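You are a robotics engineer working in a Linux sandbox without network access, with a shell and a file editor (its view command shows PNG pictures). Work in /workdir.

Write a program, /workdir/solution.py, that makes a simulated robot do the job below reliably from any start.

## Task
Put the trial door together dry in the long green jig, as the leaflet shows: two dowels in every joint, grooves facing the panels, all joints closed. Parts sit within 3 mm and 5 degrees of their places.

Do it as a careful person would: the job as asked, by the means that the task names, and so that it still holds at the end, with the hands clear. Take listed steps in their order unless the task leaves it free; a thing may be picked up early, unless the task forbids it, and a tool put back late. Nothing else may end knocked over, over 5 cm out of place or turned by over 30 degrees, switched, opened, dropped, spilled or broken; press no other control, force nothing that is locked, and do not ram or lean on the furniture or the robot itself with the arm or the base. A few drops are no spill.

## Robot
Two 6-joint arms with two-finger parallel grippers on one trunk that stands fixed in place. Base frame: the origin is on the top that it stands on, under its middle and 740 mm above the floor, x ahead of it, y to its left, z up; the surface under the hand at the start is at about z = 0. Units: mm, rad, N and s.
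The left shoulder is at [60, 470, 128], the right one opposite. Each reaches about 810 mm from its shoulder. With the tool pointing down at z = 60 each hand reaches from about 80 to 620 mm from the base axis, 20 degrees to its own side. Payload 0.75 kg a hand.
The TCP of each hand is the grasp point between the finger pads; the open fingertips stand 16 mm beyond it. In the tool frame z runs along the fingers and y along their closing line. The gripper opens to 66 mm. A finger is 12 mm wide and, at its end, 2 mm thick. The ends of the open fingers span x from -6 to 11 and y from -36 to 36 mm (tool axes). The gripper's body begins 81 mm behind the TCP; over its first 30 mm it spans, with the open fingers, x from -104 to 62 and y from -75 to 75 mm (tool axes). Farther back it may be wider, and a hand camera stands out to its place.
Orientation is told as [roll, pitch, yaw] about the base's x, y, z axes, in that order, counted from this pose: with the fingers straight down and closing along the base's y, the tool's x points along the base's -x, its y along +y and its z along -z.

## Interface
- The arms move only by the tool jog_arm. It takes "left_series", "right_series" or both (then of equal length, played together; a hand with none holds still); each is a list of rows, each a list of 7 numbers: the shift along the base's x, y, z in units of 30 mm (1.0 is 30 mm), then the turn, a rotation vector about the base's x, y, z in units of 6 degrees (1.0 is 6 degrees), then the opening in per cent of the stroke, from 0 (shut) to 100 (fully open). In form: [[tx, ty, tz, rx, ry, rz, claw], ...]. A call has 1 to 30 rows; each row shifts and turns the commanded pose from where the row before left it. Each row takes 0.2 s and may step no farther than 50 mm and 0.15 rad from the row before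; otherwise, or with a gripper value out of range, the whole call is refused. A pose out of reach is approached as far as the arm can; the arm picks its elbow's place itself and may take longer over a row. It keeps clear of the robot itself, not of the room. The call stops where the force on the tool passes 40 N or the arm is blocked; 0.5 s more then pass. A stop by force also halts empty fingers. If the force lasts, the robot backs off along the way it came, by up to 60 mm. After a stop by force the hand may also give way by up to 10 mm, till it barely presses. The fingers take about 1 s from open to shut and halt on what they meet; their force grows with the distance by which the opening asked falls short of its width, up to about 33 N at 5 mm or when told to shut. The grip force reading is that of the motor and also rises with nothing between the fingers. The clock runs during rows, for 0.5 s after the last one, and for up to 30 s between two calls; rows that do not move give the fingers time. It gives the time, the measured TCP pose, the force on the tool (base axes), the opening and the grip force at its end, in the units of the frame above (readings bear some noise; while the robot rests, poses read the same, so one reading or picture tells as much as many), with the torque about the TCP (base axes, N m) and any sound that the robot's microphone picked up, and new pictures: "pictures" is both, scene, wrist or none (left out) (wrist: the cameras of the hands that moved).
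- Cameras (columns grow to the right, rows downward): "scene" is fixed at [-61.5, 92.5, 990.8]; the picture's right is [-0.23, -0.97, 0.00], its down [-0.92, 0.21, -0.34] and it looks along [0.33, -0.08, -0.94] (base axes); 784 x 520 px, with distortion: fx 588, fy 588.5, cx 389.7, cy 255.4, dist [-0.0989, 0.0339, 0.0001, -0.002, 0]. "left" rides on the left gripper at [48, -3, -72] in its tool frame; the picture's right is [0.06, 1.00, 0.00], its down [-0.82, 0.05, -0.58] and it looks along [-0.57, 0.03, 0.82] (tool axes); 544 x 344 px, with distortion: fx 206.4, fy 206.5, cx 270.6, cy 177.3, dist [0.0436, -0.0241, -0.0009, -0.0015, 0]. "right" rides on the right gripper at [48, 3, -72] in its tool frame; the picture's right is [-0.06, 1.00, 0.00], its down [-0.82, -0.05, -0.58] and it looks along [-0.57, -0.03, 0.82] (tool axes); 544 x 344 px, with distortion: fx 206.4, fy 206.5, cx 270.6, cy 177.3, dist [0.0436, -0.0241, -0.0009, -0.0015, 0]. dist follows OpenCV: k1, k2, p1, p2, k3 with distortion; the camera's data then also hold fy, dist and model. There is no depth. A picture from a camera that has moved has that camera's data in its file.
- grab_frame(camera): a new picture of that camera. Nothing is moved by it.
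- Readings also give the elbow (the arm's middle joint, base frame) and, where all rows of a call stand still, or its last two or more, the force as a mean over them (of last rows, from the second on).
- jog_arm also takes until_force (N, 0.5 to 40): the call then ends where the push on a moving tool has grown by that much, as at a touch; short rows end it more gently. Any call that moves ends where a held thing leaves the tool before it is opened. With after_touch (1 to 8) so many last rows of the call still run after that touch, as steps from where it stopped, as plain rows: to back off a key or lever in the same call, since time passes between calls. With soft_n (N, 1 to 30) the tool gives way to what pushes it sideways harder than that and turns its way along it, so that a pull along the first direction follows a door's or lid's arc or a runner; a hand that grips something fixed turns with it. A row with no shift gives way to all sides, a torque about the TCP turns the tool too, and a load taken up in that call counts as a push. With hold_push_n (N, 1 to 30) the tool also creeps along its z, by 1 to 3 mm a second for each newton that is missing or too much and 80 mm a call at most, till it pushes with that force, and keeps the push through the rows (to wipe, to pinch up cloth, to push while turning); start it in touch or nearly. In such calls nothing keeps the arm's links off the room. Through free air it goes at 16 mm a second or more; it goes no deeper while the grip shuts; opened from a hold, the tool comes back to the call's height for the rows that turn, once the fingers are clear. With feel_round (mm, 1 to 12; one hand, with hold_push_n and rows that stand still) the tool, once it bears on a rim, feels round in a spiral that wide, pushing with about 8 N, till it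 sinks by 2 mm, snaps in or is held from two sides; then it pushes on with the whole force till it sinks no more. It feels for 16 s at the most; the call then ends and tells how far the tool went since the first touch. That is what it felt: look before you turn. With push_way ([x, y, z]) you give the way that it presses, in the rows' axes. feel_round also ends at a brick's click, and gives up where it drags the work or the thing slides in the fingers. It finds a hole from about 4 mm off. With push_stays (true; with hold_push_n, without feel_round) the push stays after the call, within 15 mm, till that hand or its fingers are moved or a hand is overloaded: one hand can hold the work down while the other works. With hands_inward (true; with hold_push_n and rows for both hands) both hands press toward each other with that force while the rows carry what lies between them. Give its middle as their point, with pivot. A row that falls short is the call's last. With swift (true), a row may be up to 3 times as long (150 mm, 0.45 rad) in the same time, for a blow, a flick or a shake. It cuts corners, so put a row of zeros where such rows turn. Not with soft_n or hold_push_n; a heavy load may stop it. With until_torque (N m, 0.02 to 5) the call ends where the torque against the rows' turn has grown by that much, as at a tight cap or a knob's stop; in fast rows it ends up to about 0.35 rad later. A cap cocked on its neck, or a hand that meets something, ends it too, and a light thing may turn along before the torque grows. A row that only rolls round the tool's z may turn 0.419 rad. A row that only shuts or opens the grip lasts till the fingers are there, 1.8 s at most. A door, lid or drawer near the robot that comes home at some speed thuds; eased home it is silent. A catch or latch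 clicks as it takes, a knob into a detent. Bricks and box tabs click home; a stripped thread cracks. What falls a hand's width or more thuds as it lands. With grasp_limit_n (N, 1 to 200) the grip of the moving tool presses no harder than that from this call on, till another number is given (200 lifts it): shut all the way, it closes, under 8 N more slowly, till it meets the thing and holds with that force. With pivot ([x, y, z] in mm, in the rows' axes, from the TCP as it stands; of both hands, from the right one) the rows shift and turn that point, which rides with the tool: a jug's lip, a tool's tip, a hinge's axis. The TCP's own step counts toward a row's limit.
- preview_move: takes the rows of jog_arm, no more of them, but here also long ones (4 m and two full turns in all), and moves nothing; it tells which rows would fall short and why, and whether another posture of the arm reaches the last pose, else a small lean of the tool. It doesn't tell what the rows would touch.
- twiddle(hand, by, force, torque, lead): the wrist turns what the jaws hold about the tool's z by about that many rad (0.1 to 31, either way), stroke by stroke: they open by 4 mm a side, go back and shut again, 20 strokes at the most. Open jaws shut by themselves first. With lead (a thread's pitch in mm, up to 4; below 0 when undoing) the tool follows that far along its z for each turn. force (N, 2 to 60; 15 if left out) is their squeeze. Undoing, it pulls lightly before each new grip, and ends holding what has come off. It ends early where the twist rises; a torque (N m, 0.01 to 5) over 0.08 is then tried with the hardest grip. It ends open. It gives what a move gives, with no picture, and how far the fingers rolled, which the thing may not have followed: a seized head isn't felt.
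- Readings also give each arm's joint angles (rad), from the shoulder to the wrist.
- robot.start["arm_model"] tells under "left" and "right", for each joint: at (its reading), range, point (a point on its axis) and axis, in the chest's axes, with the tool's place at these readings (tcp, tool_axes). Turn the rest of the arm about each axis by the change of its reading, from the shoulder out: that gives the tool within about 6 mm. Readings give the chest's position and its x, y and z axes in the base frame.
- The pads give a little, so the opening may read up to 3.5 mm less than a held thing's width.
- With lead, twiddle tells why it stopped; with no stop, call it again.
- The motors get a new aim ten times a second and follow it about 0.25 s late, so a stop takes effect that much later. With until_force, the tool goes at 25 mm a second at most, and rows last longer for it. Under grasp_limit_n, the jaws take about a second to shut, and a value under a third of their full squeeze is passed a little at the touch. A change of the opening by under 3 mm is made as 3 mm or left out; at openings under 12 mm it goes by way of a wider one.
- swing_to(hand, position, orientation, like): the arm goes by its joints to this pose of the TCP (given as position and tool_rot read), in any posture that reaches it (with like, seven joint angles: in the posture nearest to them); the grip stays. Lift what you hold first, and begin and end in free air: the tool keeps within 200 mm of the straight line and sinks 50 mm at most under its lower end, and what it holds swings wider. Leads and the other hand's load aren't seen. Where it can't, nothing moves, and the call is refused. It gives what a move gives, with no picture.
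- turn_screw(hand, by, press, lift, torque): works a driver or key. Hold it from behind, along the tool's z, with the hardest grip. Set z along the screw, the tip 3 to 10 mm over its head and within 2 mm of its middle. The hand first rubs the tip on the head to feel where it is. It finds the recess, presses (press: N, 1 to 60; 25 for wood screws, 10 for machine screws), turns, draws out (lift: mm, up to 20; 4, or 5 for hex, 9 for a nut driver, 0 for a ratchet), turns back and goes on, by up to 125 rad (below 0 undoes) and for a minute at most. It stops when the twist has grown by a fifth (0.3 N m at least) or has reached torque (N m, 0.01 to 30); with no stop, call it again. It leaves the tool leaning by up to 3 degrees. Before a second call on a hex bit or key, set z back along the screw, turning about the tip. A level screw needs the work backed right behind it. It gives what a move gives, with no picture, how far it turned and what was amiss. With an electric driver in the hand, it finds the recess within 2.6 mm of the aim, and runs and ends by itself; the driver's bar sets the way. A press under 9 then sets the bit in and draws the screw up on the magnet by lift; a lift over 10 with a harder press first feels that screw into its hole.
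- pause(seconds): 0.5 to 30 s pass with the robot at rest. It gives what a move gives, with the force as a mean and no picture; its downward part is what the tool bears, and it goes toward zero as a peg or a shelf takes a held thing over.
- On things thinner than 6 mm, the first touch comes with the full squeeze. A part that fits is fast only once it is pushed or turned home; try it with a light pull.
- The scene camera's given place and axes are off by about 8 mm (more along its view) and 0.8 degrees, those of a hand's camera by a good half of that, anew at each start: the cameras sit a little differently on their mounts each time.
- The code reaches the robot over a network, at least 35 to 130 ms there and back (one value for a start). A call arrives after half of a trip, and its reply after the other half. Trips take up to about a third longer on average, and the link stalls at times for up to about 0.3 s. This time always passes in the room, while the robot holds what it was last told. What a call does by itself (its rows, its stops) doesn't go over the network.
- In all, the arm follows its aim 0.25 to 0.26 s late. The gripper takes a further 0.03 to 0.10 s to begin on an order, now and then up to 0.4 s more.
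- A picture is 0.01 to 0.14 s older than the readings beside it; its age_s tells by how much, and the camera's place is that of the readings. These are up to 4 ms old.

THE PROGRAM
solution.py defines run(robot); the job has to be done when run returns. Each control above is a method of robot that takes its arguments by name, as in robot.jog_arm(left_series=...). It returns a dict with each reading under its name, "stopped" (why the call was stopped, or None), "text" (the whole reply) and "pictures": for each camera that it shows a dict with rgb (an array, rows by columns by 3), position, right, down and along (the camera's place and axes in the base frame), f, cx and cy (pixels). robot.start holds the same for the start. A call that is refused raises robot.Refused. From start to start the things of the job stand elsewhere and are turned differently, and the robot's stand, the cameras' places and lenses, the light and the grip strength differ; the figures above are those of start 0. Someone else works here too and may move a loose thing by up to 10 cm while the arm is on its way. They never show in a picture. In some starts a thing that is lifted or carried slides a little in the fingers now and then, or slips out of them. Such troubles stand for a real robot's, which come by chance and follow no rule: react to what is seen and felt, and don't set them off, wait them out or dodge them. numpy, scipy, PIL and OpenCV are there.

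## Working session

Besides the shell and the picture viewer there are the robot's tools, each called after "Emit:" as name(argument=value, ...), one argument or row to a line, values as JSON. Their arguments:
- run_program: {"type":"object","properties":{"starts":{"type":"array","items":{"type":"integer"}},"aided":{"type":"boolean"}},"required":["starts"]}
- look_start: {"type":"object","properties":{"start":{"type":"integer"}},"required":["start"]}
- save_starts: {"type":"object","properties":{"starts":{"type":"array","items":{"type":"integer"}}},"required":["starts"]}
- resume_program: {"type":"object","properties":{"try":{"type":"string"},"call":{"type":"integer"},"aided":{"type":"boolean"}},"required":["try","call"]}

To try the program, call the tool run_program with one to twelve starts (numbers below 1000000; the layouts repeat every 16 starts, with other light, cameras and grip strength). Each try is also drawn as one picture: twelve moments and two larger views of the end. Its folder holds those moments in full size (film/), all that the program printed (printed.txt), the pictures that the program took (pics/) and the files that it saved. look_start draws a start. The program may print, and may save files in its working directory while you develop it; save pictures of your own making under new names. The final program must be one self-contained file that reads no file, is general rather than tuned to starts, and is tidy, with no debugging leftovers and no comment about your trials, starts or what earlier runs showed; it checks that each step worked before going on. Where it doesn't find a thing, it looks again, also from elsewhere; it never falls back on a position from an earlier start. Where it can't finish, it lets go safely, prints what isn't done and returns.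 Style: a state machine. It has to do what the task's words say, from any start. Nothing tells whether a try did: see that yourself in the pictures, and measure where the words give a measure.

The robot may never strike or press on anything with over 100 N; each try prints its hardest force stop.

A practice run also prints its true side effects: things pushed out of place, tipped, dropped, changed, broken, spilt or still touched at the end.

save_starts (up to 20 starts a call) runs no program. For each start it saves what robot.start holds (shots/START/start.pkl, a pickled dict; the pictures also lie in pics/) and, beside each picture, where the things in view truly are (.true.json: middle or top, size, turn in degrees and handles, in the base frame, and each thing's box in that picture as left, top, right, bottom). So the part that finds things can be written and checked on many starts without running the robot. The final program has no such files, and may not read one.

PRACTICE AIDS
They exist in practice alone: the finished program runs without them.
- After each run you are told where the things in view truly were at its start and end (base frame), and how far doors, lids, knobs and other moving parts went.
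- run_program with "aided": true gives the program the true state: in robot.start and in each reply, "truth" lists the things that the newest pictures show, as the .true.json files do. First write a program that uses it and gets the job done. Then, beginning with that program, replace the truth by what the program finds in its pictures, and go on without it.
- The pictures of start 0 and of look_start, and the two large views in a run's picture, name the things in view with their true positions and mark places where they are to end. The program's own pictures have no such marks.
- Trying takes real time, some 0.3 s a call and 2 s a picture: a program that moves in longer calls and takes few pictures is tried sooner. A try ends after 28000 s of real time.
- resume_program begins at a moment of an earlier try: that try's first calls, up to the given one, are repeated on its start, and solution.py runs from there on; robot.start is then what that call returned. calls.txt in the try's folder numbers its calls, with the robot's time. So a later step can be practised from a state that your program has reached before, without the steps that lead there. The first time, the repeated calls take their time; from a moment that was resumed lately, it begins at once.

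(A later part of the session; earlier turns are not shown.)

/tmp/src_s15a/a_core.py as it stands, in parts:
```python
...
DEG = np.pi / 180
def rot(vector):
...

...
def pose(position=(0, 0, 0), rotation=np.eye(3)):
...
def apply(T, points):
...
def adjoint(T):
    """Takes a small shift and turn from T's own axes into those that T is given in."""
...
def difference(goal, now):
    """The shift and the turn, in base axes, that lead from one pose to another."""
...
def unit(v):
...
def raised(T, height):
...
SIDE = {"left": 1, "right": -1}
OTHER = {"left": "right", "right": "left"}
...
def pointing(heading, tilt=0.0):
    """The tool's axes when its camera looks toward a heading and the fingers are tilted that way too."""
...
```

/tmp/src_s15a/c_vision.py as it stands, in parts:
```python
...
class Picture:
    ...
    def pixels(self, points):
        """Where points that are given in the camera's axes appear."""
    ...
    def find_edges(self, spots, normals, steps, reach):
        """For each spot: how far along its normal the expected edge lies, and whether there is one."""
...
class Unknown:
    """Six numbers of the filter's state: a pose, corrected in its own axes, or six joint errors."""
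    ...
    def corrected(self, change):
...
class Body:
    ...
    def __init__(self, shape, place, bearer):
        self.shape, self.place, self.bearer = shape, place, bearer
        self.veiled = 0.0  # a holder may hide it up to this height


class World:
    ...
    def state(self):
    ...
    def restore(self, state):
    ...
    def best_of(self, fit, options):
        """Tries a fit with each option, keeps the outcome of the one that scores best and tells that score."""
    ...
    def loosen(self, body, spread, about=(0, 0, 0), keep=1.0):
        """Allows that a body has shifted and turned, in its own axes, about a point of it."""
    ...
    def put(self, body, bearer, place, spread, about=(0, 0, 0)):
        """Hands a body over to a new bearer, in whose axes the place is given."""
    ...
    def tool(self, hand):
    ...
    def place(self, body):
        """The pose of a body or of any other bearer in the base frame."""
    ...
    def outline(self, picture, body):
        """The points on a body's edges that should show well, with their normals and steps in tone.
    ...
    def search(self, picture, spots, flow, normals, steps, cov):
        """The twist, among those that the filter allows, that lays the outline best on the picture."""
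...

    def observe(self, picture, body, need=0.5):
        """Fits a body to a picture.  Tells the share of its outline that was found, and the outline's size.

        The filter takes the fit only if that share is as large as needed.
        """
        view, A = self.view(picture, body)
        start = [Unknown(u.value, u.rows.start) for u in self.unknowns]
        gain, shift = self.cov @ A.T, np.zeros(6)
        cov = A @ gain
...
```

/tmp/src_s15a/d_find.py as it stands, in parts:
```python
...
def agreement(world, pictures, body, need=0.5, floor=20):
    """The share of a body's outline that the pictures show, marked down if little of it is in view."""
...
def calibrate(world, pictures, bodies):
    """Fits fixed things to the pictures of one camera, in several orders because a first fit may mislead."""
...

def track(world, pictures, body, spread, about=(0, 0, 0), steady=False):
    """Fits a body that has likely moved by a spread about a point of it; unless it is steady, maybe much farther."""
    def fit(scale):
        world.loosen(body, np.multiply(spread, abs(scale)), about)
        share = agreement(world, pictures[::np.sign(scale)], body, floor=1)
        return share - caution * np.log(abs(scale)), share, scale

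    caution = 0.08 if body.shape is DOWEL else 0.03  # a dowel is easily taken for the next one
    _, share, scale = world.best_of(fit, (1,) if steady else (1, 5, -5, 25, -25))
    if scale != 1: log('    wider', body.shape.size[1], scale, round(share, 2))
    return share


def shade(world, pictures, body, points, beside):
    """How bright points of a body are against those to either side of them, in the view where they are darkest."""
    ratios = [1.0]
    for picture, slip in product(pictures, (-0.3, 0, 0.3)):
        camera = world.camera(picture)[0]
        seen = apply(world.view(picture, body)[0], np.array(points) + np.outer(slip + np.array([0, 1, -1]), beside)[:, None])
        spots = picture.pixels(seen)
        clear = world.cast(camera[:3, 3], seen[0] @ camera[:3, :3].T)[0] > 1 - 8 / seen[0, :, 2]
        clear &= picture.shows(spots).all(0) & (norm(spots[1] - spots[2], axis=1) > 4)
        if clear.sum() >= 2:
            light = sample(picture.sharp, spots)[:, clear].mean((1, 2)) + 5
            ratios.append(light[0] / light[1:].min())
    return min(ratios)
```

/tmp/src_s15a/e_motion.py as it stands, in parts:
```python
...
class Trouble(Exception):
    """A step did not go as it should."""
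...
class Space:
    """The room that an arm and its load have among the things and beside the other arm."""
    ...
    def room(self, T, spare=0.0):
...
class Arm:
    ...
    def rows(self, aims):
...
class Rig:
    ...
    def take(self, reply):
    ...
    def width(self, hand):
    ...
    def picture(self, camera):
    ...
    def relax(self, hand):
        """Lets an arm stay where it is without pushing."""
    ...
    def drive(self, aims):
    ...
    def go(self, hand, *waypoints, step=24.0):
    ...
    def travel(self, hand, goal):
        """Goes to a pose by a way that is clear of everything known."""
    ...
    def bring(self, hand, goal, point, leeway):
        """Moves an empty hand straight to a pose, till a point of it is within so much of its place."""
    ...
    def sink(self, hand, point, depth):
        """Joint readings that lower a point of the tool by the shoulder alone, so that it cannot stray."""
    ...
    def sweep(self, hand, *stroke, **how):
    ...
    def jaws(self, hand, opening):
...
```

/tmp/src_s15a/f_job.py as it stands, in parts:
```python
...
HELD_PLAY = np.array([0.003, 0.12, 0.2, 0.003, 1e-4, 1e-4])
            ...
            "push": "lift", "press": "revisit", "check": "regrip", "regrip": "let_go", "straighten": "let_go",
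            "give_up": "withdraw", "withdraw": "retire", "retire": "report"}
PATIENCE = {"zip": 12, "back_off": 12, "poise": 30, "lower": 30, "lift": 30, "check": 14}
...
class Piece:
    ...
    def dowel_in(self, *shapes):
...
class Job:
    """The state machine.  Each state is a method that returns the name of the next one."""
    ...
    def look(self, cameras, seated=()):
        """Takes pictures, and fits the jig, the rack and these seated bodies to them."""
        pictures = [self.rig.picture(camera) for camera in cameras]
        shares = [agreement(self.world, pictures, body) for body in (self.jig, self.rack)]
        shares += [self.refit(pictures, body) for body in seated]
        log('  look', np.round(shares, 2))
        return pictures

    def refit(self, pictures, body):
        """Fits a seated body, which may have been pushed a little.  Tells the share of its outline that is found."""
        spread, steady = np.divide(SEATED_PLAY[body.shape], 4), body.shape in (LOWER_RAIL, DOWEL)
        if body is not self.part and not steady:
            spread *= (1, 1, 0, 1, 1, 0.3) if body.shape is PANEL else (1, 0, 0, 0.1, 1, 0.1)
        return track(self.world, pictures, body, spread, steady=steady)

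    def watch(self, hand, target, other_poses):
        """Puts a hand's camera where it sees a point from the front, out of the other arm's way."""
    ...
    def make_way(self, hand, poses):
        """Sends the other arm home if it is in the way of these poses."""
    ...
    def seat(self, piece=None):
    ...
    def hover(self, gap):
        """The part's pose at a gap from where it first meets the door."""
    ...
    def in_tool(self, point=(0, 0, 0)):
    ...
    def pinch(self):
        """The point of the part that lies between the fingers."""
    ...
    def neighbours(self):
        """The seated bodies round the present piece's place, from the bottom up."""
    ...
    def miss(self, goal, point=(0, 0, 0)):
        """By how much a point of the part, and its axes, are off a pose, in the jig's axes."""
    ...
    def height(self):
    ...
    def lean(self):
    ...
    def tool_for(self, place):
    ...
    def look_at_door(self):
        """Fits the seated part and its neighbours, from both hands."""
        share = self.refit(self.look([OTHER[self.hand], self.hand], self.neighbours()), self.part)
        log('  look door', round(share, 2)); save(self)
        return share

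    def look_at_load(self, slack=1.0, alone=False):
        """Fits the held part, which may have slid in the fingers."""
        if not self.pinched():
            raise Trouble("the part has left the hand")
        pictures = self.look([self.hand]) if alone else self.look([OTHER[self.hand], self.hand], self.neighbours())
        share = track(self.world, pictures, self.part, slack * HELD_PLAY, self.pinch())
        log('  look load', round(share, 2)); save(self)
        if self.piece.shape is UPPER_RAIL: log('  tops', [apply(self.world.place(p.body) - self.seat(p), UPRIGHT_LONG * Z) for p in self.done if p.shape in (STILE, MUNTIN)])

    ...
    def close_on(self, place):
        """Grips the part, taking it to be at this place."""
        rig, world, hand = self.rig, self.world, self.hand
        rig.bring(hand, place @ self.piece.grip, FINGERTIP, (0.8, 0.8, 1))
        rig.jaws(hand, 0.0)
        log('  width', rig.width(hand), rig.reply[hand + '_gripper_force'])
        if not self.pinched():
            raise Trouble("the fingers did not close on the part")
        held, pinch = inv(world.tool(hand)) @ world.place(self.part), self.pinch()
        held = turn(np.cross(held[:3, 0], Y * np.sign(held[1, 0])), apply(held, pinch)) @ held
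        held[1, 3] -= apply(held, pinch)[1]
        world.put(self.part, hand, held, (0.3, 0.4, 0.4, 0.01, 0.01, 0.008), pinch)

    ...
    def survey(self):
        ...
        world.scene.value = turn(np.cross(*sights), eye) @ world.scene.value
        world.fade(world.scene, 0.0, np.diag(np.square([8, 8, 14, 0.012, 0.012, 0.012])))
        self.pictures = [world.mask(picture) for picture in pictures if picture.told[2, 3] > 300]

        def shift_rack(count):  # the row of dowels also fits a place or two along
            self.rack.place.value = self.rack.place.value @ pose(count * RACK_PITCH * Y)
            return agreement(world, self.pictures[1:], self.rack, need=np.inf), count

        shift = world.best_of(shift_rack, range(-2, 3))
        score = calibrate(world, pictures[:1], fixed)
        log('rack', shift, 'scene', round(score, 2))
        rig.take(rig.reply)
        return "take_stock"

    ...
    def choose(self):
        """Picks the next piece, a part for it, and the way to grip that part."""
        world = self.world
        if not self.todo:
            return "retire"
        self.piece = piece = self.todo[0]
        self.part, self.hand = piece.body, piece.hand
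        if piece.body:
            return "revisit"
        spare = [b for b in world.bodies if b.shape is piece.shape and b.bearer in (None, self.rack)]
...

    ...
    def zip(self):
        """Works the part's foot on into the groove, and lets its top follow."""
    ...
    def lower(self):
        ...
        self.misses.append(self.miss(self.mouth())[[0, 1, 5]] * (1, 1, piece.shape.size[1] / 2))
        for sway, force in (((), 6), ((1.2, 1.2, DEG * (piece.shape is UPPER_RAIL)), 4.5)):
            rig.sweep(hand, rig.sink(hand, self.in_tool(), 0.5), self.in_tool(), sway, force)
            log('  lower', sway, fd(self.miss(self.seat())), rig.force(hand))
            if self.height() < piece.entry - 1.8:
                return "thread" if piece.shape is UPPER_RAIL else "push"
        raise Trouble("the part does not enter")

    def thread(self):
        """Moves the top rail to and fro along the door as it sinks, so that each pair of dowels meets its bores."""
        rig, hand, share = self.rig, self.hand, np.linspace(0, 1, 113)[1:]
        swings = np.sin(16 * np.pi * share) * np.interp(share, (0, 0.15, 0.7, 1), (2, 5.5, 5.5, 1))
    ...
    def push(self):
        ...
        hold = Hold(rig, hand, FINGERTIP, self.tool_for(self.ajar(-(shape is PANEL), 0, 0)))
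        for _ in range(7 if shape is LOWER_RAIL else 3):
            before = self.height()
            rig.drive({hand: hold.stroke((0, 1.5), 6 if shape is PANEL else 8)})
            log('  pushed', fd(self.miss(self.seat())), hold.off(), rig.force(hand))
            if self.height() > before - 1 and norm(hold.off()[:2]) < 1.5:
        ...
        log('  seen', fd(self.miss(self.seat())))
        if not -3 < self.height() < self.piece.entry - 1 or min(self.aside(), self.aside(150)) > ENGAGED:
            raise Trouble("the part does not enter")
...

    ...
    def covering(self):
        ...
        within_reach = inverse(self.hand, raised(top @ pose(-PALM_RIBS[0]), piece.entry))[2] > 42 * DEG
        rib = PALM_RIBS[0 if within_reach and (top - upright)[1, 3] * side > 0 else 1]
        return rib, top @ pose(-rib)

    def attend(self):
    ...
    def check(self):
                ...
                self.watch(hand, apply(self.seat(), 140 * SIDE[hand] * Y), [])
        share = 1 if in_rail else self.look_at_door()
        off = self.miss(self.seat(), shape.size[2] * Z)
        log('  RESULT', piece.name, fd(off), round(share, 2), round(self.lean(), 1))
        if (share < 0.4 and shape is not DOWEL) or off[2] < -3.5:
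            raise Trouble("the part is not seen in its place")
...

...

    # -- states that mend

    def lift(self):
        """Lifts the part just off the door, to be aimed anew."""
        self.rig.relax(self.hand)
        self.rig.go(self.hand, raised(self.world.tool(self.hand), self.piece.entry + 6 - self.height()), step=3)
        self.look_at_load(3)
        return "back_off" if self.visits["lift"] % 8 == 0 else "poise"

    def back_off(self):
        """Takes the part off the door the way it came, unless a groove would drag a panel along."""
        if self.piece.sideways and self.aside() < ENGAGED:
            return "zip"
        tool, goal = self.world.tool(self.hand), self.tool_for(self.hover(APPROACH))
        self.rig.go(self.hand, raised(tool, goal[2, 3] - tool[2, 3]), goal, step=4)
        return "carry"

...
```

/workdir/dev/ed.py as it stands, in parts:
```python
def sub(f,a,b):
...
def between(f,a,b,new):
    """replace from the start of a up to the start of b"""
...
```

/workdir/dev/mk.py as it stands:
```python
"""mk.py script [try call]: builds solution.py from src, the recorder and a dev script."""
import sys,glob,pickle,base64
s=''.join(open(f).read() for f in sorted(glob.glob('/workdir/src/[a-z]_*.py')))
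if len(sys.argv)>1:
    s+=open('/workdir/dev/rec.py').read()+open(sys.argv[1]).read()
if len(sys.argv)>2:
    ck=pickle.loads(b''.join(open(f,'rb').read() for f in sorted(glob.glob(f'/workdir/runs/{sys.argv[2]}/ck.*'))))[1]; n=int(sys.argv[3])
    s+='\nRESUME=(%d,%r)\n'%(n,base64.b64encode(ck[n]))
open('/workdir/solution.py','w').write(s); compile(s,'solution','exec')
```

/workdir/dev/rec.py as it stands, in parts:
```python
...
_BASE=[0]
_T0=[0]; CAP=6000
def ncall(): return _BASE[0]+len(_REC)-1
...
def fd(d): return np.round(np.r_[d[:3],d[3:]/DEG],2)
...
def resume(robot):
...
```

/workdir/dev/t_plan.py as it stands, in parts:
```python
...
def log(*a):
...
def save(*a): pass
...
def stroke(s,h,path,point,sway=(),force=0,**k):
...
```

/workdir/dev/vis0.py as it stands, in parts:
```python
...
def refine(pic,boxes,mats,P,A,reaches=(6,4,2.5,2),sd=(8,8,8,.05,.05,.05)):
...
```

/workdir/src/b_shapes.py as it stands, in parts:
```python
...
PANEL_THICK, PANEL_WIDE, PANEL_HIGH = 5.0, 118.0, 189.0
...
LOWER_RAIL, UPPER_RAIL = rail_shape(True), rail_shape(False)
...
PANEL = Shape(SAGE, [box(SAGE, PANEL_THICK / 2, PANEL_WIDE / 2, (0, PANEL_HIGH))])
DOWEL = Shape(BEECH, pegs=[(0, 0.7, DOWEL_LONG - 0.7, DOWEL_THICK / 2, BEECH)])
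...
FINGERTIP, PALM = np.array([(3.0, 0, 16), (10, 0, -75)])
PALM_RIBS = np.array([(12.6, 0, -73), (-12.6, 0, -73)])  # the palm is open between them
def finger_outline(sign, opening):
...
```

```bash
cd /workdir && cat dev/ed.py; for d in runs/045_start{50,51,52,55,56,57,60}; do grep '  look \[' $d/log.txt | tail -1 | cut -c1-200; done; grep -n 'CHECKPOINT .* right stile' runs/045_start59/log.txt | head -14
```

```text
def sub(f,a,b):
    f='/workdir/src/'+f; s=open(f).read(); assert s.count(a)==1,(f,a,s.count(a)); open(f,'w').write(s.replace(a,b))
def between(f,a,b,new):
    """replace from the start of a up to the start of b"""
    f='/workdir/src/'+f; s=open(f).read(); assert s.count(a)==1,(f,a,s.count(a)); i=s.index(a); j=s.index(b,i+1) if b else len(s); open(f,'w').write(s[:i]+new+s[j:])
[1004]   look [0.31 0.29 0.   0.   0.   0.   0.   0.   0.   0.78 0.47 0.98 0.91 0.78 0.   0.   0.   0.   0.   0.  ]
[1241]   look [0.58 0.31 0.   0.   0.   0.   0.   0.   0.   0.74 0.74 0.99 0.92 0.67 0.   0.   0.   0.   0.   0.  ]
[1010]   look [0.82 0.64 0.86 0.   0.   0.   0.   0.   0.   0.8  0.   0.76 0.   0.8  0.   0.   0.   0.   0.   0.  ]
[1077]   look [0.58 0.   0.   0.   0.   0.   0.   0.   0.   0.8  0.98 0.99 0.   0.78 0.   0.   0.   0.   0.   0.  ]
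[1047]   look [0.54 0.   0.   0.   0.   0.   0.   0.   0.   0.83 0.98 0.99 0.97 0.92 0.   0.   0.   0.   0.   0.  ]
[955]   look [0.52 0.37 0.   0.   0.   0.   0.   0.   0.   0.67 0.78 0.98 0.97 0.85 0.   0.   0.   0.   0.   0.  ]
[1122]   look [0.46 0.27 0.69 0.   0.   0.   0.   0.   0.   0.77 0.98 0.82 0.98 0.74 0.   0.   0.   0.   0.   0.  ]
253:[224] CHECKPOINT reach dowel under the right stile t=564
257:[227] CHECKPOINT grasp dowel under the right stile t=576
259:[230] CHECKPOINT hoist dowel under the right stile t=582
265:[233] CHECKPOINT carry dowel under the right stile t=586
271:[239] CHECKPOINT poise dowel under the right stile t=601
277:[242] CHECKPOINT lower dowel under the right stile t=603
280:[244] CHECKPOINT push dowel under the right stile t=608
281:[246] CHECKPOINT release dowel under the right stile t=610
282:[248] CHECKPOINT press dowel under the right stile t=613
290:[261] CHECKPOINT check dowel under the right stile t=657
292:[261] CHECKPOINT choose dowel under the right stile t=657
294:[261] CHECKPOINT reach dowel under the right stile t=657
298:[265] CHECKPOINT grasp dowel under the right stile t=672
300:[270] CHECKPOINT hoist dowel under the right stile t=681
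```

```bash
cd /workdir && cat > /tmp/e1.py <<'E'
exec(open('dev/ed.py').read())
# --- vision: one helper for both fits
between('c_vision.py','    def observe(self, picture, body, need=0.5):',None,'''    def refine(self, picture, view, outline, cov, shift, reach):
        """Improves a twist by the edges within reach.  Also tells what they teach, and the share of them that fit."""
        points, normals, steps = outline
        spots, flow = self.flow(picture, view @ pose(shift[:3], rot(shift[3:])), points)
        offset, found = picture.find_edges(spots, normals, steps, reach)
        J = np.einsum("ni,nik->nk", normals, flow)
        target = offset + J @ shift
        for _ in range(6):
            weight = found / (1 + ((target - J @ shift) / (0.3 * reach)) ** 2) / 0.8**2
            information = J.T @ (J * weight[:, None])
            shift = np.linalg.solve(information + inv(cov), J.T @ (weight * target))
        return shift, information, np.mean(found & (np.abs(target - J @ shift) < 0.8))

    def narrow(self, gain, cov, information):
        self.cov -= gain @ np.linalg.solve(np.eye(6) + information @ cov, information) @ gain.T
        self.cov = (self.cov + self.cov.T) / 2

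    def observe(self, picture, body, need=0.5):
        """Fits a body to a picture.  Tells the share of its outline that was found, and the outline's size.

        The filter takes the fit only if that share is as large as needed.
        """
        view, A = self.view(picture, body)
        start = [Unknown(u.value, u.rows.start) for u in self.unknowns]
        gain, shift = self.cov @ A.T, np.zeros(6)
        cov = A @ gain
        points, normals, steps = self.outline(picture, body)
        if len(points) < 8:
            return 0.0, 0
        slack = adjoint(pose(points.mean(0))) * np.repeat([0.1, 0.001], 3)
        cov += slack @ slack.T
        spots, flow = self.flow(picture, view, points)
        doubt = np.sqrt(np.percentile(np.einsum("nik,kl,nil->n", flow, cov, flow), 80))

        def settle(twist):
            change = gain @ np.linalg.solve(cov, twist)
            for unknown, was in zip(self.unknowns, start):
                unknown.value = was.corrected(change)

        if doubt > 1.3:
            shift = self.search(picture, spots, flow, normals, steps, cov)
        for reach in (3, 2, 1.5):
            if doubt > 1.3 and reach != 2:
                settle(shift)
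                points, normals, steps = self.outline(picture, body)
                if len(points) < 8:
                    settle(0 * shift)
                    return 0.0, 0
            shift, information, share = self.refine(picture, view, (points, normals, steps), cov, shift, reach)
        settle(shift * (share >= need))
        if share >= need:
            self.narrow(gain, cov, information)
        return share, len(points)

    def see_fingers(self, picture):
        """Finds how a camera sits on its hand from the outline of the open fingers."""
        mount, points, ways = self.mount[picture.hand], [], []
        for sign in (1, -1):
            back, ridge, front, rear, low = finger_outline(sign, picture.opening[picture.hand])
            for a, b in (((back + ridge) / 2, ridge), (front, rear), (rear, (rear + low) / 2)):
                points += [a + k * (b - a) for k in np.linspace(0.15, 0.85, 12)]
                ways += [sign * unit(b - a)] * 12
        points, view, A = np.array(points), inv(mount.value), -adjoint(mount.value)
        gain = self.cov[:, mount.rows] @ A.T
        cov = A @ gain[mount.rows] + np.diag(np.repeat([0.1, 0.002], 3) ** 2)
        spots, flow = self.flow(picture, view, points)
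        normals = unit(picture.pixels(apply(view, points + ways)) - spots)[:, ::-1] * (-1, 1)
        steps = np.tile(np.float32([1, 0, 0]), (len(points), 1))
        picture.free = np.ones(picture.rgb.shape[:2], bool)
        shift = self.search(picture, spots, flow, normals, steps, cov)
        for reach in (3, 2, 1.5):
            shift, information, share = self.refine(picture, view, (points, normals, steps), cov, shift, reach)
        if share >= 0.6:
            change = gain @ np.linalg.solve(cov, shift)
            for unknown in self.unknowns:
                unknown.value = unknown.corrected(change)
            self.narrow(gain, cov, information)


''')
sub('c_vision.py','''        self.veiled = 0.0  # a holder may hide it up to this height
''','''        self.veiled = 0.0  # a holder may hide it up to this height
        self.share = 1.0  # of its outline, as it was last found in the door
''')
# --- find
between('d_find.py','def track(','def shade(','''def track(world, pictures, body, spread, about=(0, 0, 0), steady=False):
    """Fits a body that has likely moved by a spread about a point of it; unless it is steady, maybe much farther."""
    def fit(scale):
        world.loosen(body, np.multiply(spread, abs(scale)), about)
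        share = agreement(world, pictures[::np.sign(scale)], body, floor=1)
        return share - caution * np.log(abs(scale)), share

    caution = 0.15 if body.shape is DOWEL else 0.03  # any two edges side by side look like a dowel
    return wider(body, caution, world.best_of(fit, (1,) if steady else (1, 5, -5, 25, -25)))[1]


''')
F='f_job.py'
between(F,'        shares = [agreement(self.world','    def refit(','''        for body in (self.jig, self.rack):
            body.share = agreement(self.world, pictures, body)
        for body in seated:
            self.refit(pictures, body)
        log('  look', np.round([b.share for b in (self.jig, self.rack, *seated)], 2))
        return pictures

''')
sub(F,'"""Fits a seated body, which may have been pushed a little.  Tells the share of its outline that is found."""','"""Fits a seated body, which may have been pushed a little."""')
sub(F,'        return track(self.world, pictures, body, spread, steady=steady)','        body.share = track(self.world, pictures, body, spread, steady=steady)')
between(F,'        share = self.refit(self.look([OTHER','    def look_at_load','''        self.look([OTHER[self.hand], self.hand], [*self.neighbours(), self.part])
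        log('  look door', round(self.part.share, 2)); save(self)

''')
between(F,'        share = track(self.world, pictures, self.part, slack','        if self.piece.shape is UPPER_RAIL: log','''        self.part.share = track(self.world, pictures, self.part, slack * HELD_PLAY, self.pinch())
        log('  look load', round(self.part.share, 2)); save(self)
''')
sub(F,'''        share = 1 if in_rail else self.look_at_door()
''','''        if not in_rail:
            self.look_at_door()
''')
sub(F,"fd(off), round(share, 2), round(self.lean(), 1))","fd(off), round(self.part.share, 2), round(self.lean(), 1))")
sub(F,"if (share < 0.4 and shape is not DOWEL)","if (self.part.share < 0.4 and shape is not DOWEL)")
sub(F,"        world.put(self.part, hand, held, (0.3, 0.4, 0.4, 0.01, 0.01, 0.008), pinch)",
"""        rolled = 0.9 if self.piece.shape is DOWEL else 0.4
        world.put(self.part, hand, held, (0.3, rolled, 0.4, 0.01, 0.01, 0.008), pinch)""")
sub(F,'''        shift = world.best_of(shift_rack, range(-2, 3))
        score = calibrate(world, pictures[:1], fixed)
        log('rack', shift, 'scene', round(score, 2))
''','''        note('rack', world.best_of(shift_rack, range(-2, 3)))
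        note('scene', calibrate(world, pictures[:1], fixed))
''')
sub(F,"self.rack, need=np.inf), count","self.rack, need=np.inf)")
# entering
sub(F,'''        for sway, force in (((), 6), ((1.2, 1.2, DEG * (piece.shape is UPPER_RAIL)), 4.5)):
            rig.sweep(hand, rig.sink(hand, self.in_tool(), 0.5), self.in_tool(), sway, force)
            log('  lower', sway, fd(self.miss(self.seat())), rig.force(hand))
            if self.height() < piece.entry - 1.8:
                return "thread" if piece.shape is UPPER_RAIL else "push"
        raise Trouble("the part does not enter")
''','''        for sway, force in (((), 6), ((1.2, 1.2, DEG * (piece.shape is UPPER_RAIL)), 4.5)):
            rig.sweep(hand, rig.sink(hand, self.in_tool(), 0.5), self.in_tool(), sway, force)
            log('  lower', sway, fd(self.miss(self.seat())), rig.force(hand))
            if self.height() < piece.entry - 1.8:
                return "thread" if piece.shape is UPPER_RAIL else "push"
        tight = piece.dowel_in(LOWER_RAIL) or (piece.shape in UPRIGHTS and self.visits["lower"] > 2)
        if tight and self.height() < piece.entry - 0.7:
            return "push"
        raise Trouble("the part does not enter")
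''')
sub(F,'''            rig.drive({hand: hold.stroke((0, 1.5), 6 if shape is PANEL else 8)})
''','''            rig.drive({hand: hold.stroke(sway, force)})
''')
sub(F,'''        for _ in range(7 if shape is LOWER_RAIL else 3):
''','''        again = min(self.visits["push"] - 1, 2) * (shape in UPRIGHTS)
        sway, force = (0, 1.5 + 0.5 * again), 6 if shape is PANEL else 8 + 3 * again
        for _ in range(7 if shape is LOWER_RAIL else 3):
''')
sub(F,"if not -3 < self.height() < self.piece.entry - 1 or","if not -3 < self.height() < self.piece.entry - 1.3 or")
between(F,'    def lift(self):','    def back_off','''    def lift(self):
        """Lifts the part just off the door, to be aimed anew.  A dowel that takes the rail along had entered."""
        rig, hand, support = self.rig, self.hand, self.piece.support.body
        rig.relax(hand)
        start, share = self.world.tool(hand), support.share
        rig.go(hand, raised(start, self.piece.entry + 6 - self.height()), step=3)
        self.look_at_load(3)
        if self.piece.dowel_in(LOWER_RAIL) and support.share < 0.6 * share:
            rig.go(hand, start, step=2)
            return "push"
        return "back_off" if self.visits["lift"] % 8 == 0 else "poise"

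''')
sub(F,'''        rib = PALM_RIBS[0 if within_reach and (top - upright)[1, 3] * side > 0 else 1]
''','''        rib = PALM_RIBS[0 if within_reach and (top - upright)[1, 3] * side > 0 else 1]
        rib = rib + X * (0, 0, 1.5, -1.5)[self.visits["press"] % 4]
''')
sub(F,'''        if not self.todo:
            return "retire"
''','''        if not self.todo:
            return "inspect"
''')
sub(F,'''    # -- states that mend
''','''    def inspect(self):
        """Looks at the whole door once more: a panel may have left its grooves while other parts were fitted."""
        panels = sorted((piece for piece in self.done if piece.shape is PANEL), key=lambda piece: -piece.seat[1, 3])
        for hand, panel in zip(SIDE, panels):
            self.watch(hand, apply(self.seat(panel), PANEL_HIGH * 2 / 3 * Z), [])
        self.look(SIDE, [piece.body for piece in self.done if piece.shape is not DOWEL])
        self.todo, self.trouble = [panel for panel in panels if panel.body.share < 0.6], "it is not seen in its place"
        return "retire"

    # -- states that mend
''')
sub(F,'''"give_up": "withdraw",''','''"inspect": "retire", "give_up": "withdraw",''')
E
python3 /tmp/e1.py && cat >> dev/rec.py <<'E'
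def note(label,value):
    log(label,value); return value
def wider(body,caution,r):
    if r[0]<r[1]-1e-6: log('    wider',body.shape.size[1],round(np.exp((r[1]-r[0])/caution)),round(r[1],2))
    return r
E
sed -i 's/CAP=6000/CAP=4800/' dev/rec.py; grep -n "see_fingers" src/*.py dev/*.py | head; grep -n 'CHECKPOINT [a-z_]* right stile' runs/045_start59/log.txt | head -14; head -30 dev/t_plan.py
```

```text
src/c_vision.py:358:    def see_fingers(self, picture):
src/f_job.py:335:            world.see_fingers(views[0])
dev/t_cal.py:18:        f=w.see_fingers(pics[0]); [w.mask(p) for p in pics]
dev/t_find.py:6:    for p in P[1:3]: w.see_fingers(p)
dev/x0.py:21:                if i==0: w.see_fingers(p); w.mask(p)
620:[506] CHECKPOINT reach right stile t=1232
624:[512] CHECKPOINT grasp right stile t=1258
626:[515] CHECKPOINT hoist right stile t=1264
631:[518] CHECKPOINT carry right stile t=1268
637:[525] CHECKPOINT slide right stile t=1287
649:[534] CHECKPOINT poise right stile t=1308
655:[537] CHECKPOINT lower right stile t=1311
660:[540] CHECKPOINT lift right stile t=1322
665:[544] CHECKPOINT poise right stile t=1325
679:[554] CHECKPOINT lower right stile t=1338
684:[557] CHECKPOINT lift right stile t=1349
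688:[561] CHECKPOINT poise right stile t=1352
715:[581] CHECKPOINT lower right stile t=1375
720:[584] CHECKPOINT lift right stile t=1387
"""t_plan.py x y [first piece]: kinematic dry run of the whole job, with no vision"""
exec(open('/workdir/dev/dbg.py').read())
LAST={}
def log(*a):
    if a[0].strip() in ('grip','watch'): LAST[a[0].strip()+' '+a[1]]=' '.join(map(str,a[2:]))
    if a[0].strip()=='touch': LAST['touch '+a[1]]=str(a[2])
def save(*a): pass
peek=save
class Fake:
    Refused=KeyError
    def __init__(s):
        s.T=dict(HOME); s.open={h:66. for h in SIDE}; s.t=0; s.job=None
        d=pickle.load(open('/workdir/shots/0/start.pkl','rb')); s.start=d
    def reply(s):
        r=dict(time_s=s.t,stopped=None,text='')
        for h in SIDE:
            T=s.T[h]; r[h+'_position']=T[:3,3]; r[h+'_tool_rot']=Rotation.from_matrix(T[:3,:3]@TOOL_DOWN).as_euler('xyz')
            r[h+'_joint angles']=np.insert(inverse(h,T),2,0); r[h+'_ft_force']=np.zeros(3); r[h+'_gripper_force']=0
            j=s.job; w=s.open[h]
            if j and j.part and (j.state in('grasp','straighten','clasp') or j.part.bearer==h): w=max(w,j.part.shape.size[0]-1)
            r[h+'_grip_width']=w
        return r
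    def jog_arm(s,**k):
        for h in SIDE:
            for row in k.get(h+'_series',[]):
                assert norm(row[:3])*30<50 and norm(row[3:6])*6*DEG<0.15,row
                s.T[h]=pose(s.T[h][:3,3]+np.array(row[:3])*30,rot(np.array(row[3:6])*6*DEG)@s.T[h][:3,:3]); s.open[h]=row[6]*.66; s.t+=.2; LAST['elbow']=min('%03d %s %s %s'%(inverse(h,s.T[h])[2]/DEG,h,s.job.state,s.T[h][:3,3].round()),LAST.get('elbow','999'))
        s.t+=.5
        if 'hold_push_n' in k: s.T[s.job.hand]=raised(s.T[s.job.hand],-s.job.height())
        return s.reply()
```

```bash
cd /workdir && echo "Body.share=1.0" >> dev/rec.py && cat dev/go3.py && cat dev/dbg.py | head -20 && cat > dev/go4.py <<'E'
@recorded
def run(robot):
    job=resume(robot)
    if 'time_s' in robot.start: job.rig.take(robot.start)
    n=len(job.done); job.todo=job.todo[:1]
    job.inspect=None; del job.inspect
    Job.inspect=lambda s:"report"
    try: job.run()
    finally:
        print('state',job.state,job.piece and job.piece.name,'done',len(job.done))
E
python3 dev/mk.py dev/go4.py 045_start59 561
```

```text
CAP=1500
@recorded
def run(robot):
    job=resume(robot)
    if 'time_s' in robot.start: job.rig.take(robot.start)
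    PATIENCE['press']=2; PATIENCE['regrip']=0; PATIENCE['straighten']=0
    try: job.run()
    finally:
        print('state',job.state,job.piece and job.piece.name,'done',len(job.done))
import sys,pickle,glob,time
import os
if os.path.exists("/workdir/pics/a.png"): os.remove("/workdir/pics/a.png")
exec(''.join(open(f).read() for f in sorted(glob.glob('/workdir/src/[a-z]_*.py'))))
np.set_printoptions(precision=2,suppress=True,linewidth=200)
def toolof(d,h): return pose(d[h+'_position'],Rotation.from_euler('xyz',d[h+'_tool_rot']).as_matrix()@TOOL_DOWN)
def picof(d,c):
    return Picture(c,d['pictures'][c],d)
def worldof(d):
    return World(picof(d,'scene').told,{h:inv(toolof(d,h))@picof(d,h).told for h in SIDE},{h:read_posture(d,h) for h in SIDE})
def sheet(ims,c,name='/workdir/pics/a.png'):
    H=max(i.shape[0] for i in ims);W=max(i.shape[1] for i in ims)
    ims=[cv2.copyMakeBorder(i,0,H-i.shape[0],0,W-i.shape[1],0) for i in ims]
    while len(ims)%c: ims.append(ims[0]*0)
    cv2.imwrite(name,np.vstack([np.hstack(ims[i:i+c]) for i in range(0,len(ims),c)])[:,:,::-1])
def overlay(w,p,sc=2,bodies=None):
    im=p.rgb.copy(); im[~p.free]=im[~p.free]//2+np.uint8([0,0,60])
    im=cv2.resize(im,None,fx=sc,fy=sc,interpolation=cv2.INTER_CUBIC)
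    for b in bodies or w.bodies:
        P=w.outline(p,b)[0]; q=np.round((p.pixels(apply(w.view(p,b)[0],P))+.5)*sc-.5).astype(int); [cv2.circle(im,(int(a),int(b)),int(sc//3),(255,0,255),-1) for a,b in q]
```

Emit:
resume_program(
  try="045_start59",
  call=561,
)

```text
start 59: the program ran to its end; ended at 1821 s after 301 calls; force stops 0; side effects: none; picture: runs/046_start59/film.png
truly, at the start (base frame, mm): 
truly, at the end (base frame, mm): 
Not done: right stile (the part does not enter)
state None right stile done 11
```

```bash
cd /workdir && grep -v 'nudge\|CHECKPOINT $\|wider' runs/046_start59/log.txt | grep 'lower\|push\|seen\|TROUBLE\|real' | grep -v CHECKPOINT | cut -c1-150 | head -90
```

```text
[576]   lower [-0.12 -2.04 20.46  1.05 -0.16 -0.27] [ 1.32 -1.06  3.96]
[577]   lower () [-0.24 -2.57 20.09  0.93 -0.07 -0.3 ] [-0.1   1.58  7.93]
[578]   lower (1.2, 1.2, 0.0) [ 0.92 -4.74 19.85  0.71  0.08  0.01] [-2.83  3.53  5.67]
[578] TROUBLE lower the part does not enter
[587]   lower [-0.23 -2.13 19.77  1.41  0.43  0.32] [0.54 0.19 3.5 ]
[588]   lower () [-0.02 -3.05 19.97  1.18  0.53  0.41] [ 1.58 -0.02  9.41]
[589]   lower (1.2, 1.2, 0.0) [ 0.99 -6.63 20.24  0.48  0.78  0.66] [-0.46  0.99  8.92]
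[589] TROUBLE lower the part does not enter
[615]   lower [-0.61 -1.45 19.72  1.21 -0.11  0.18] [-0.4   1.95  2.63]
[616]   lower () [-0.91 -2.49 19.57  1.06 -0.02  0.25] [0.33 0.93 8.93]
[617]   lower (1.2, 1.2, 0.0) [-0.74 -4.27 19.57  0.79  0.06  0.27] [ 0.45 -0.14  8.5 ]
[617] TROUBLE lower the part does not enter
[626]   lower [-0.25 -0.64 19.51  1.35 -0.23  0.46] [-2.33  4.35  0.97]
[627]   lower () [-0.46 -0.81 19.32  1.33 -0.19  0.4 ] [-0.46  2.5   7.98]
[628]   lower (1.2, 1.2, 0.0) [ 0.13 -3.01 19.06  0.97 -0.09  0.58] [ 1.51 -1.33  9.06]
[629]   pushed [-1.32  0.53 18.87  0.06  0.06 -0.18] [-1.18  0.4  18.87] [ 2.03 -2.22 12.47]
[632]   seen [-0.51  0.96 19.88  0.02  0.02 -0.07]
[632] TROUBLE push the part does not enter
[657]   lower [-0.17 -0.28 20.46  0.72 -0.34 -0.59] [ 1.12 -0.71  4.71]
[658]   lower () [-0.14 -2.   19.27  0.5  -0.27 -0.6 ] [ 2.79 -2.36 11.2 ]
[659]   lower (1.2, 1.2, 0.0) [-0.01 -2.57 19.12  0.52 -0.17 -0.5 ] [-3.53  4.84  3.43]
[660]   pushed [-0.98 -0.55 18.14 -0.22  0.05 -0.08] [-0.89  0.14 18.12] [-1.38  0.75 12.66]
[663]   seen [-0.35  0.96 19.59  0.06  0.   -0.08]
[663] TROUBLE push the part does not enter
[670]   lower [ 0.27 -0.74 19.52  0.45  0.14 -0.45] [ 1.09 -0.35  4.72]
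[671]   lower () [-0.06 -1.06 19.41  0.42  0.31 -0.47] [-3.55  6.11  6.44]
[672]   lower (1.2, 1.2, 0.0) [-0.16 -1.97 19.54  0.22  0.58 -0.42] [-4.32  5.83  4.46]
[672] TROUBLE lower the part does not enter
[685]   lower [ 0.06  0.16 19.25  0.89 -0.36  0.37] [-0.16  1.67  2.74]
[686]   lower () [ 0.05 -0.41 19.25  0.81 -0.36  0.39] [-0.69  2.65  7.64]
[687]   lower (1.2, 1.2, 0.0) [ 1.43 -1.72 19.12  0.66 -0.39  0.63] [ 1.   -0.75  9.16]
[688]   pushed [-0.1  -0.16 18.3  -0.1   0.11  0.08] [ 0.16  0.19 18.29] [-0.08 -0.53 16.03]
[691]   seen [-0.02  1.07 19.4   0.22  0.05  0.  ]
[691] TROUBLE push the part does not enter
[698]   lower [-0.03  0.08 19.5   0.5   0.14 -0.45] [ 0.46 -0.04  3.37]
[699]   lower () [-0.1  -1.81 19.19  0.2   0.22 -0.4 ] [ 2.84 -2.61 11.1 ]
[700]   lower (1.2, 1.2, 0.0) [ 0.83 -3.45 19.37 -0.1   0.24 -0.23] [ 4.57 -4.79 12.97]
[700] TROUBLE lower the part does not enter
[722]   lower [-0.3   0.87 18.85  1.5   0.38 -0.45] [-0.73  2.23  2.06]
[723]   lower () [-0.37 -0.38 18.83  1.26  0.35 -0.64] [ 1.17 -0.75  8.83]
[724]   lower (1.2, 1.2, 0.0) [ 0.79 -2.47 18.37  0.89  0.44 -0.26] [-3.15  4.07  5.13]
[725]   pushed [-0.79  0.96 17.85 -0.08  0.04  0.07] [-0.74  1.26 17.84] [ 4.72 -7.04 20.03]
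[728]   seen [-0.14  1.37 19.35 -0.16 -0.05  0.05]
[728] TROUBLE push the part does not enter
[743]   lower [-0.07  1.61 18.97  0.89 -0.15 -0.75] [-1.7   2.86  1.06]
[744]   lower () [ 0.1   1.16 18.84  0.77 -0.09 -0.83] [-0.73  1.57  7.75]
[745]   lower (1.2, 1.2, 0.0) [ 0.47  0.45 18.54  0.7   0.06 -0.81] [-2.92  3.94  5.38]
[746]   pushed [-0.9   1.82 17.72  0.15  0.06 -0.17] [-0.76  1.45 17.72] [-3.64  3.53 11.68]
[747]   pushed [-0.15 -0.2  17.01 -0.15 -0.02 -0.1 ] [-0.24  0.28 17.  ] [-0.85  0.34 13.21]
[750]   seen [ 0.11  1.54 19.02  0.26 -0.01 -0.11]
[750] TROUBLE push the part does not enter
[770]   lower [-0.8   1.51 20.21  1.    0.12 -0.38] [-0.61  1.35  2.92]
[771]   lower () [-0.29  1.8  18.09  1.12  0.19 -0.43] [-2.01  2.25  5.98]
[772]   pushed [-1.02  0.3  17.35 -0.1   0.09 -0.08] [-0.79  0.64 17.34] [-3.14  4.32 12.03]
[775]   seen [-0.39  1.31 19.25 -0.03  0.04 -0.08]
[775] TROUBLE push the part does not enter
[813]   lower [ 0.35  1.81 19.25  0.86 -0.11  0.41] [0.06 0.43 3.16]
[814]   lower () [ 0.35 -1.21 18.43  0.38 -0.    0.51] [ 4.12 -4.22 13.71]
[815]   lower (1.2, 1.2, 0.0) [ 0.45 -2.42 18.42  0.21  0.11  0.56] [-0.02  1.54  9.64]
[816]   pushed [-0.32 -0.43 17.69 -0.18  0.01  0.09] [-0.34  0.14 17.67] [-1.04  0.35 13.76]
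[819]   seen [ 0.22  1.83 18.73  0.34 -0.06  0.08]
[819] TROUBLE push the part does not enter
[850]   lower [-0.3   1.75 18.93  0.43 -0.25 -0.4 ] [0.53 0.03 3.72]
[851]   lower () [ 0.02  1.56 18.51  0.34 -0.23 -0.51] [0.1  1.12 8.04]
[852]   lower (1.2, 1.2, 0.0) [ 0.19 -0.61 18.52 -0.06 -0.2  -0.51] [-0.53  0.41  6.53]
[862] real 796.9113790988922
```

```bash
cd /workdir && cat > dev/go5.py <<'E'
@recorded
def run(robot):
    job=resume(robot)
    if 'time_s' in robot.start: job.rig.take(robot.start)
    rig,w=job.rig,job.world
    rig.go('left',job.tool_for(job.hover(0)),job.tool_for(job.hover(20)),step=4)
    rig.go('left',raised(w.tool('left'),60))
    c=apply(job.seat(),20*Z); log('centre',c)
    ds=[p for p in job.done if p.name=='dowel under the right stile']
    pics=[]
    for heading,slant,dist in ((0,75,130),(20,60,130),(45,65,130),(70,70,130),(90,70,130),(90,50,130),(110,60,130),(-10,70,140)):
        sight,axes=pointing(heading,slant)[:,2]*dist,pointing(heading,slant-8)
        T=pose(c-sight-axes@w.mount['right'].value[:3,3],axes)
        r=Space(rig,'right').room(T); log('view',heading,slant,r)
        if r<8: continue
        try: rig.travel('right',T)
        except Trouble as e: log(e); continue
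        pics+=job.look(['right'],[job.done[0].body]); save(job)
    for p in ds:
        w.loosen(p.body,(0.3,0.3,0.5,0.05,0.05,0),7*Z)
    for k in range(2):
        for p in ds:
            s=agreement(w,pics,p.body); log(s,apply(p.body.place.value-p.seat,35*Z),apply(p.body.place.value-p.seat,15*Z))
    save(job)
E
python3 dev/mk.py dev/go5.py 045_start59 561
```

```text
(no output)
```

Emit:
resume_program(
  try="045_start59",
  call=561,
)

```text
start 59: the program ran to its end; ended at 1393 s after 13 calls; force stops 0; side effects: door rail is still touched; picture: runs/047_start59/film.png
truly, at the start (base frame, mm): 
truly, at the end (base frame, mm):
```

```bash
cd /workdir && cat runs/047_start59/log.txt | grep -v CHECKP | cut -c1-150; cat dev/sh.py
```

```text
[563] centre [ 314.92 -100.57   75.68]
[563] view 0 75 29.846054236150906
[565]   look [0.46 0.   0.64]
[565] view 20 60 5.622698852526303
[565] view 45 65 7.936661649533156
[565] view 70 70 17.65436171253768
[568]   look [0.39 0.71 0.65]
[568] view 90 70 25.333140720329858
[570]   look [0.63 0.75 0.93]
[570] view 90 50 -33.26207136072763
[570] view 110 60 7.293832163274637
[570] view -10 70 29.09209495666005
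[574]   look [0.52 0.   0.57]
[574] 0.7596153846153846 [0.61 0.9  0.27] [0.39 0.07 0.29]
[574] 0.71875 [ 0.56 -0.66 -0.  ] [ 0.28 -0.38  0.  ]
[574] 0.7647058823529411 [0.57 0.96 0.34] [0.38 0.05 0.36]
[574] 0.7215686274509804 [ 0.59 -0.71 -0.06] [ 0.32 -0.45 -0.06]
[574] real 31.826580286026
"""sh.py run cols scale call... : overlays of the world as it stood after each picture (call suffixed r = raw)"""
exec(open('/workdir/dev/dbg.py').read()); exec(open('/workdir/dev/x0.py').read())
r=Run(sys.argv[1]); ims=[]; sc=float(sys.argv[3])
for a in sys.argv[4:]:
    a,*c=a.split(':'); n=max(r.pics(0,int(a.rstrip('r')))); p=r.pic(n)
    if a.endswith('r'): im=cv2.resize(p.rgb,None,fx=sc,fy=sc,interpolation=cv2.INTER_CUBIC)
    else:
        s=r.state(n+(n+1 in r.pics(n,n+1))); w=getattr(s,'w',None) or s.world; w.mask(p); im=overlay(w,p,sc)
    if c: c=list(map(int,c[0].split(','))); im=crop(im,c[:2],c[2:],sc)
    ims.append(label(im,n))
sheet(ims,int(sys.argv[2]))
```

```bash
cd /workdir && python3 dev/sh.py 047_start59 2 3 565r:272,150,120,80 568r:272,150,120,80 570r:272,150,120,80 574r:272,150,120,80
```

```text
(no output)
```

View /workdir/pics/a.png

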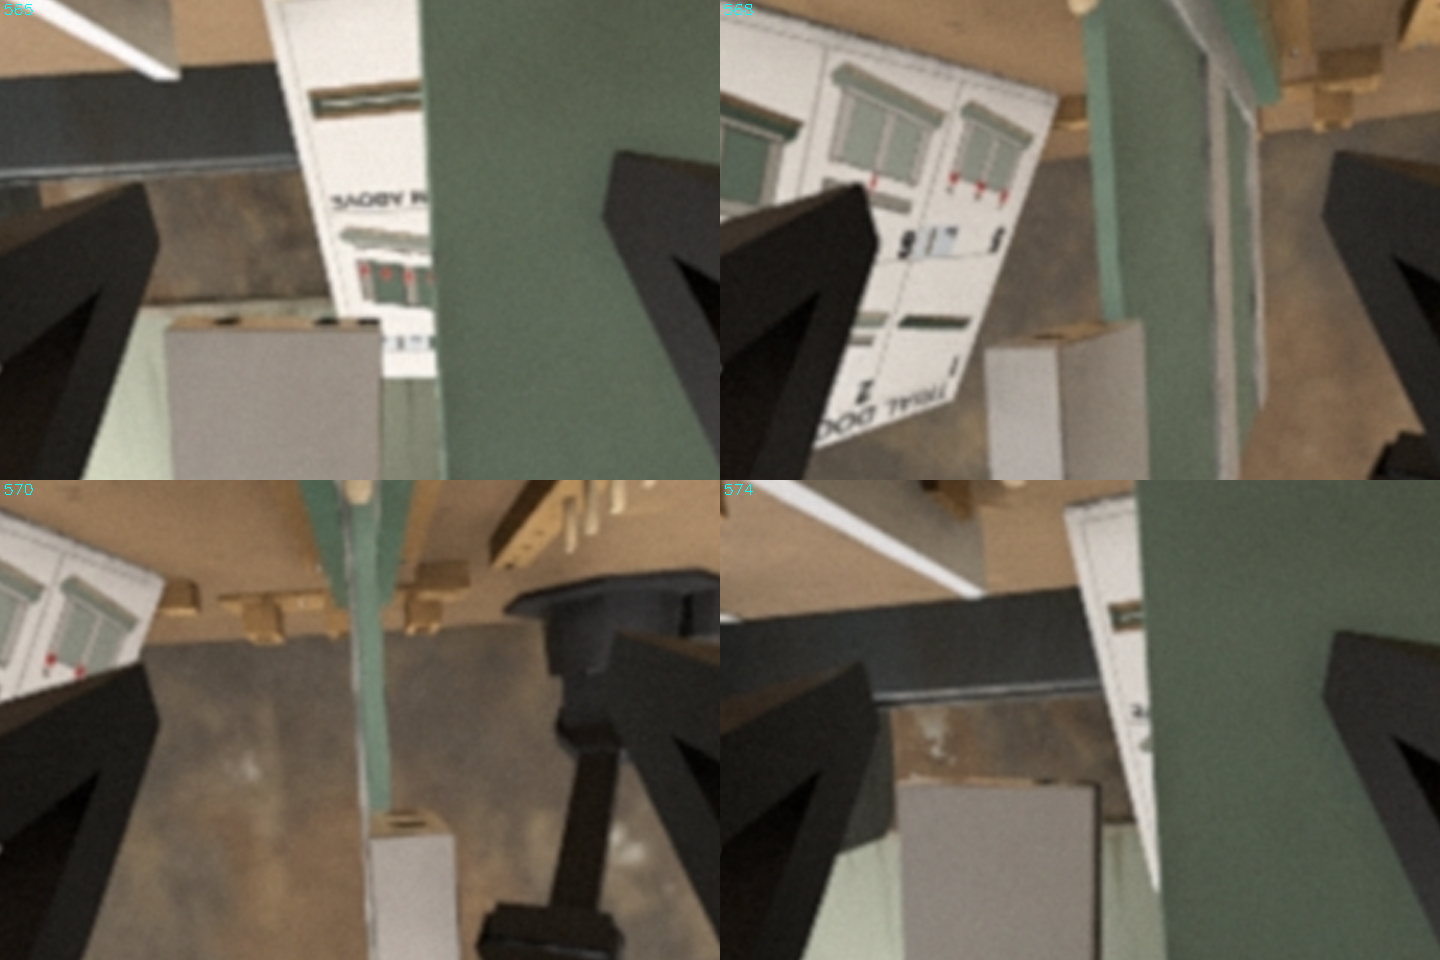

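```bash
cd /workdir && cat > dev/go6.py <<'E'
_release=Job.release
def release(s):
    if s.piece.shape is DOWEL: log('  TOPAT',s.miss(s.seat(),35*Z)[:3],s.miss(s.seat())[:3])
    return _release(s)
Job.release=release
def measure(job,tag):
    rig,w=job.rig,job.world
    for k in (1,3,5):
        ds=job.done[k:k+2]; hand=ds[0].hand
        c=np.mean([apply(job.seat(p),28*Z) for p in ds],0); pics=[]
        for heading,slant,dist in ((0,55,110),(-12,60,120),(12,50,115),(0,45,110),(20,45,115),(-20,45,115)):
            sight,axes=pointing(heading,slant)[:,2]*dist,pointing(heading,slant-48)
            T=pose(c-sight-axes@w.mount[hand].value[:3,3],axes)
            job.make_way(hand,[T])
            r=Space(rig,hand,opening=66.).room(T)
            if r<6 or len(pics)>1: continue
            rig.arms[hand].opening=66.
            try: rig.travel(hand,T)
            except Trouble as e: log(e); continue
            pics+=job.look([hand],[job.done[0].body]); save(job)
        if not pics: log('NOVIEW'); continue
        st=w.state()
        for p in ds: w.loosen(p.body,(0.05,0.3,0.5,0.05,0.01,0),7*Z)
        for p in ds: agreement(w,pics,p.body)
        for i,p in enumerate(ds):
            s=agreement(w,pics,p.body); log('MEAS',tag,k+i,round(s,2),apply(p.body.place.value-p.seat,35*Z),apply(p.body.place.value-p.seat,15*Z))
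        save(job); w.restore(st); rig.take(rig.reply)
def true_up(job):
    rig,w=job.rig,job.world
    for k in (1,3,5):
        ds=job.done[k:k+2]; hand=ds[0].hand
        G=lambda p:pose(apply(job.seat(p),23*Z),pointing(0))@pose(-FINGERTIP)
        job.make_way(hand,[G(p) for p in ds]); rig.arms[hand].opening=15.
        log('room',[Space(rig,hand,ignore=[p.body for p in job.done]).room(G(p)) for p in ds])
        rig.travel(hand,raised(G(ds[0]),30)); job.look([hand],[job.done[0].body])
        for i,p in enumerate(ds):
            rig.go(hand,raised(G(p),17))
            rig.bring(hand,G(p),FINGERTIP,(1,0.35,1.5))
            a=apply(w.tool(hand)-G(p),FINGERTIP)
            rig.jaws(hand,0.)
            log('PINCH',k+i,a,apply(w.tool(hand)-G(p),FINGERTIP),fd(difference(w.tool(hand),G(p)))[3:],rig.width(hand))
            rig.jaws(hand,15.)
            rig.go(hand,raised(G(p),17),step=8)
def inspect(job):
    measure(job,'A'); true_up(job); measure(job,'B'); return None
Job.inspect=inspect
_leaflet=leaflet
leaflet=lambda *a:_leaflet(*a)[:7]
@recorded
def run(robot):
    job=Job(robot)
    try: job.run()
    finally:
        print('state',job.state,job.piece and job.piece.name,'done',len(job.done))
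E
python3 dev/mk.py dev/go6.py
```

```text
(no output)
```

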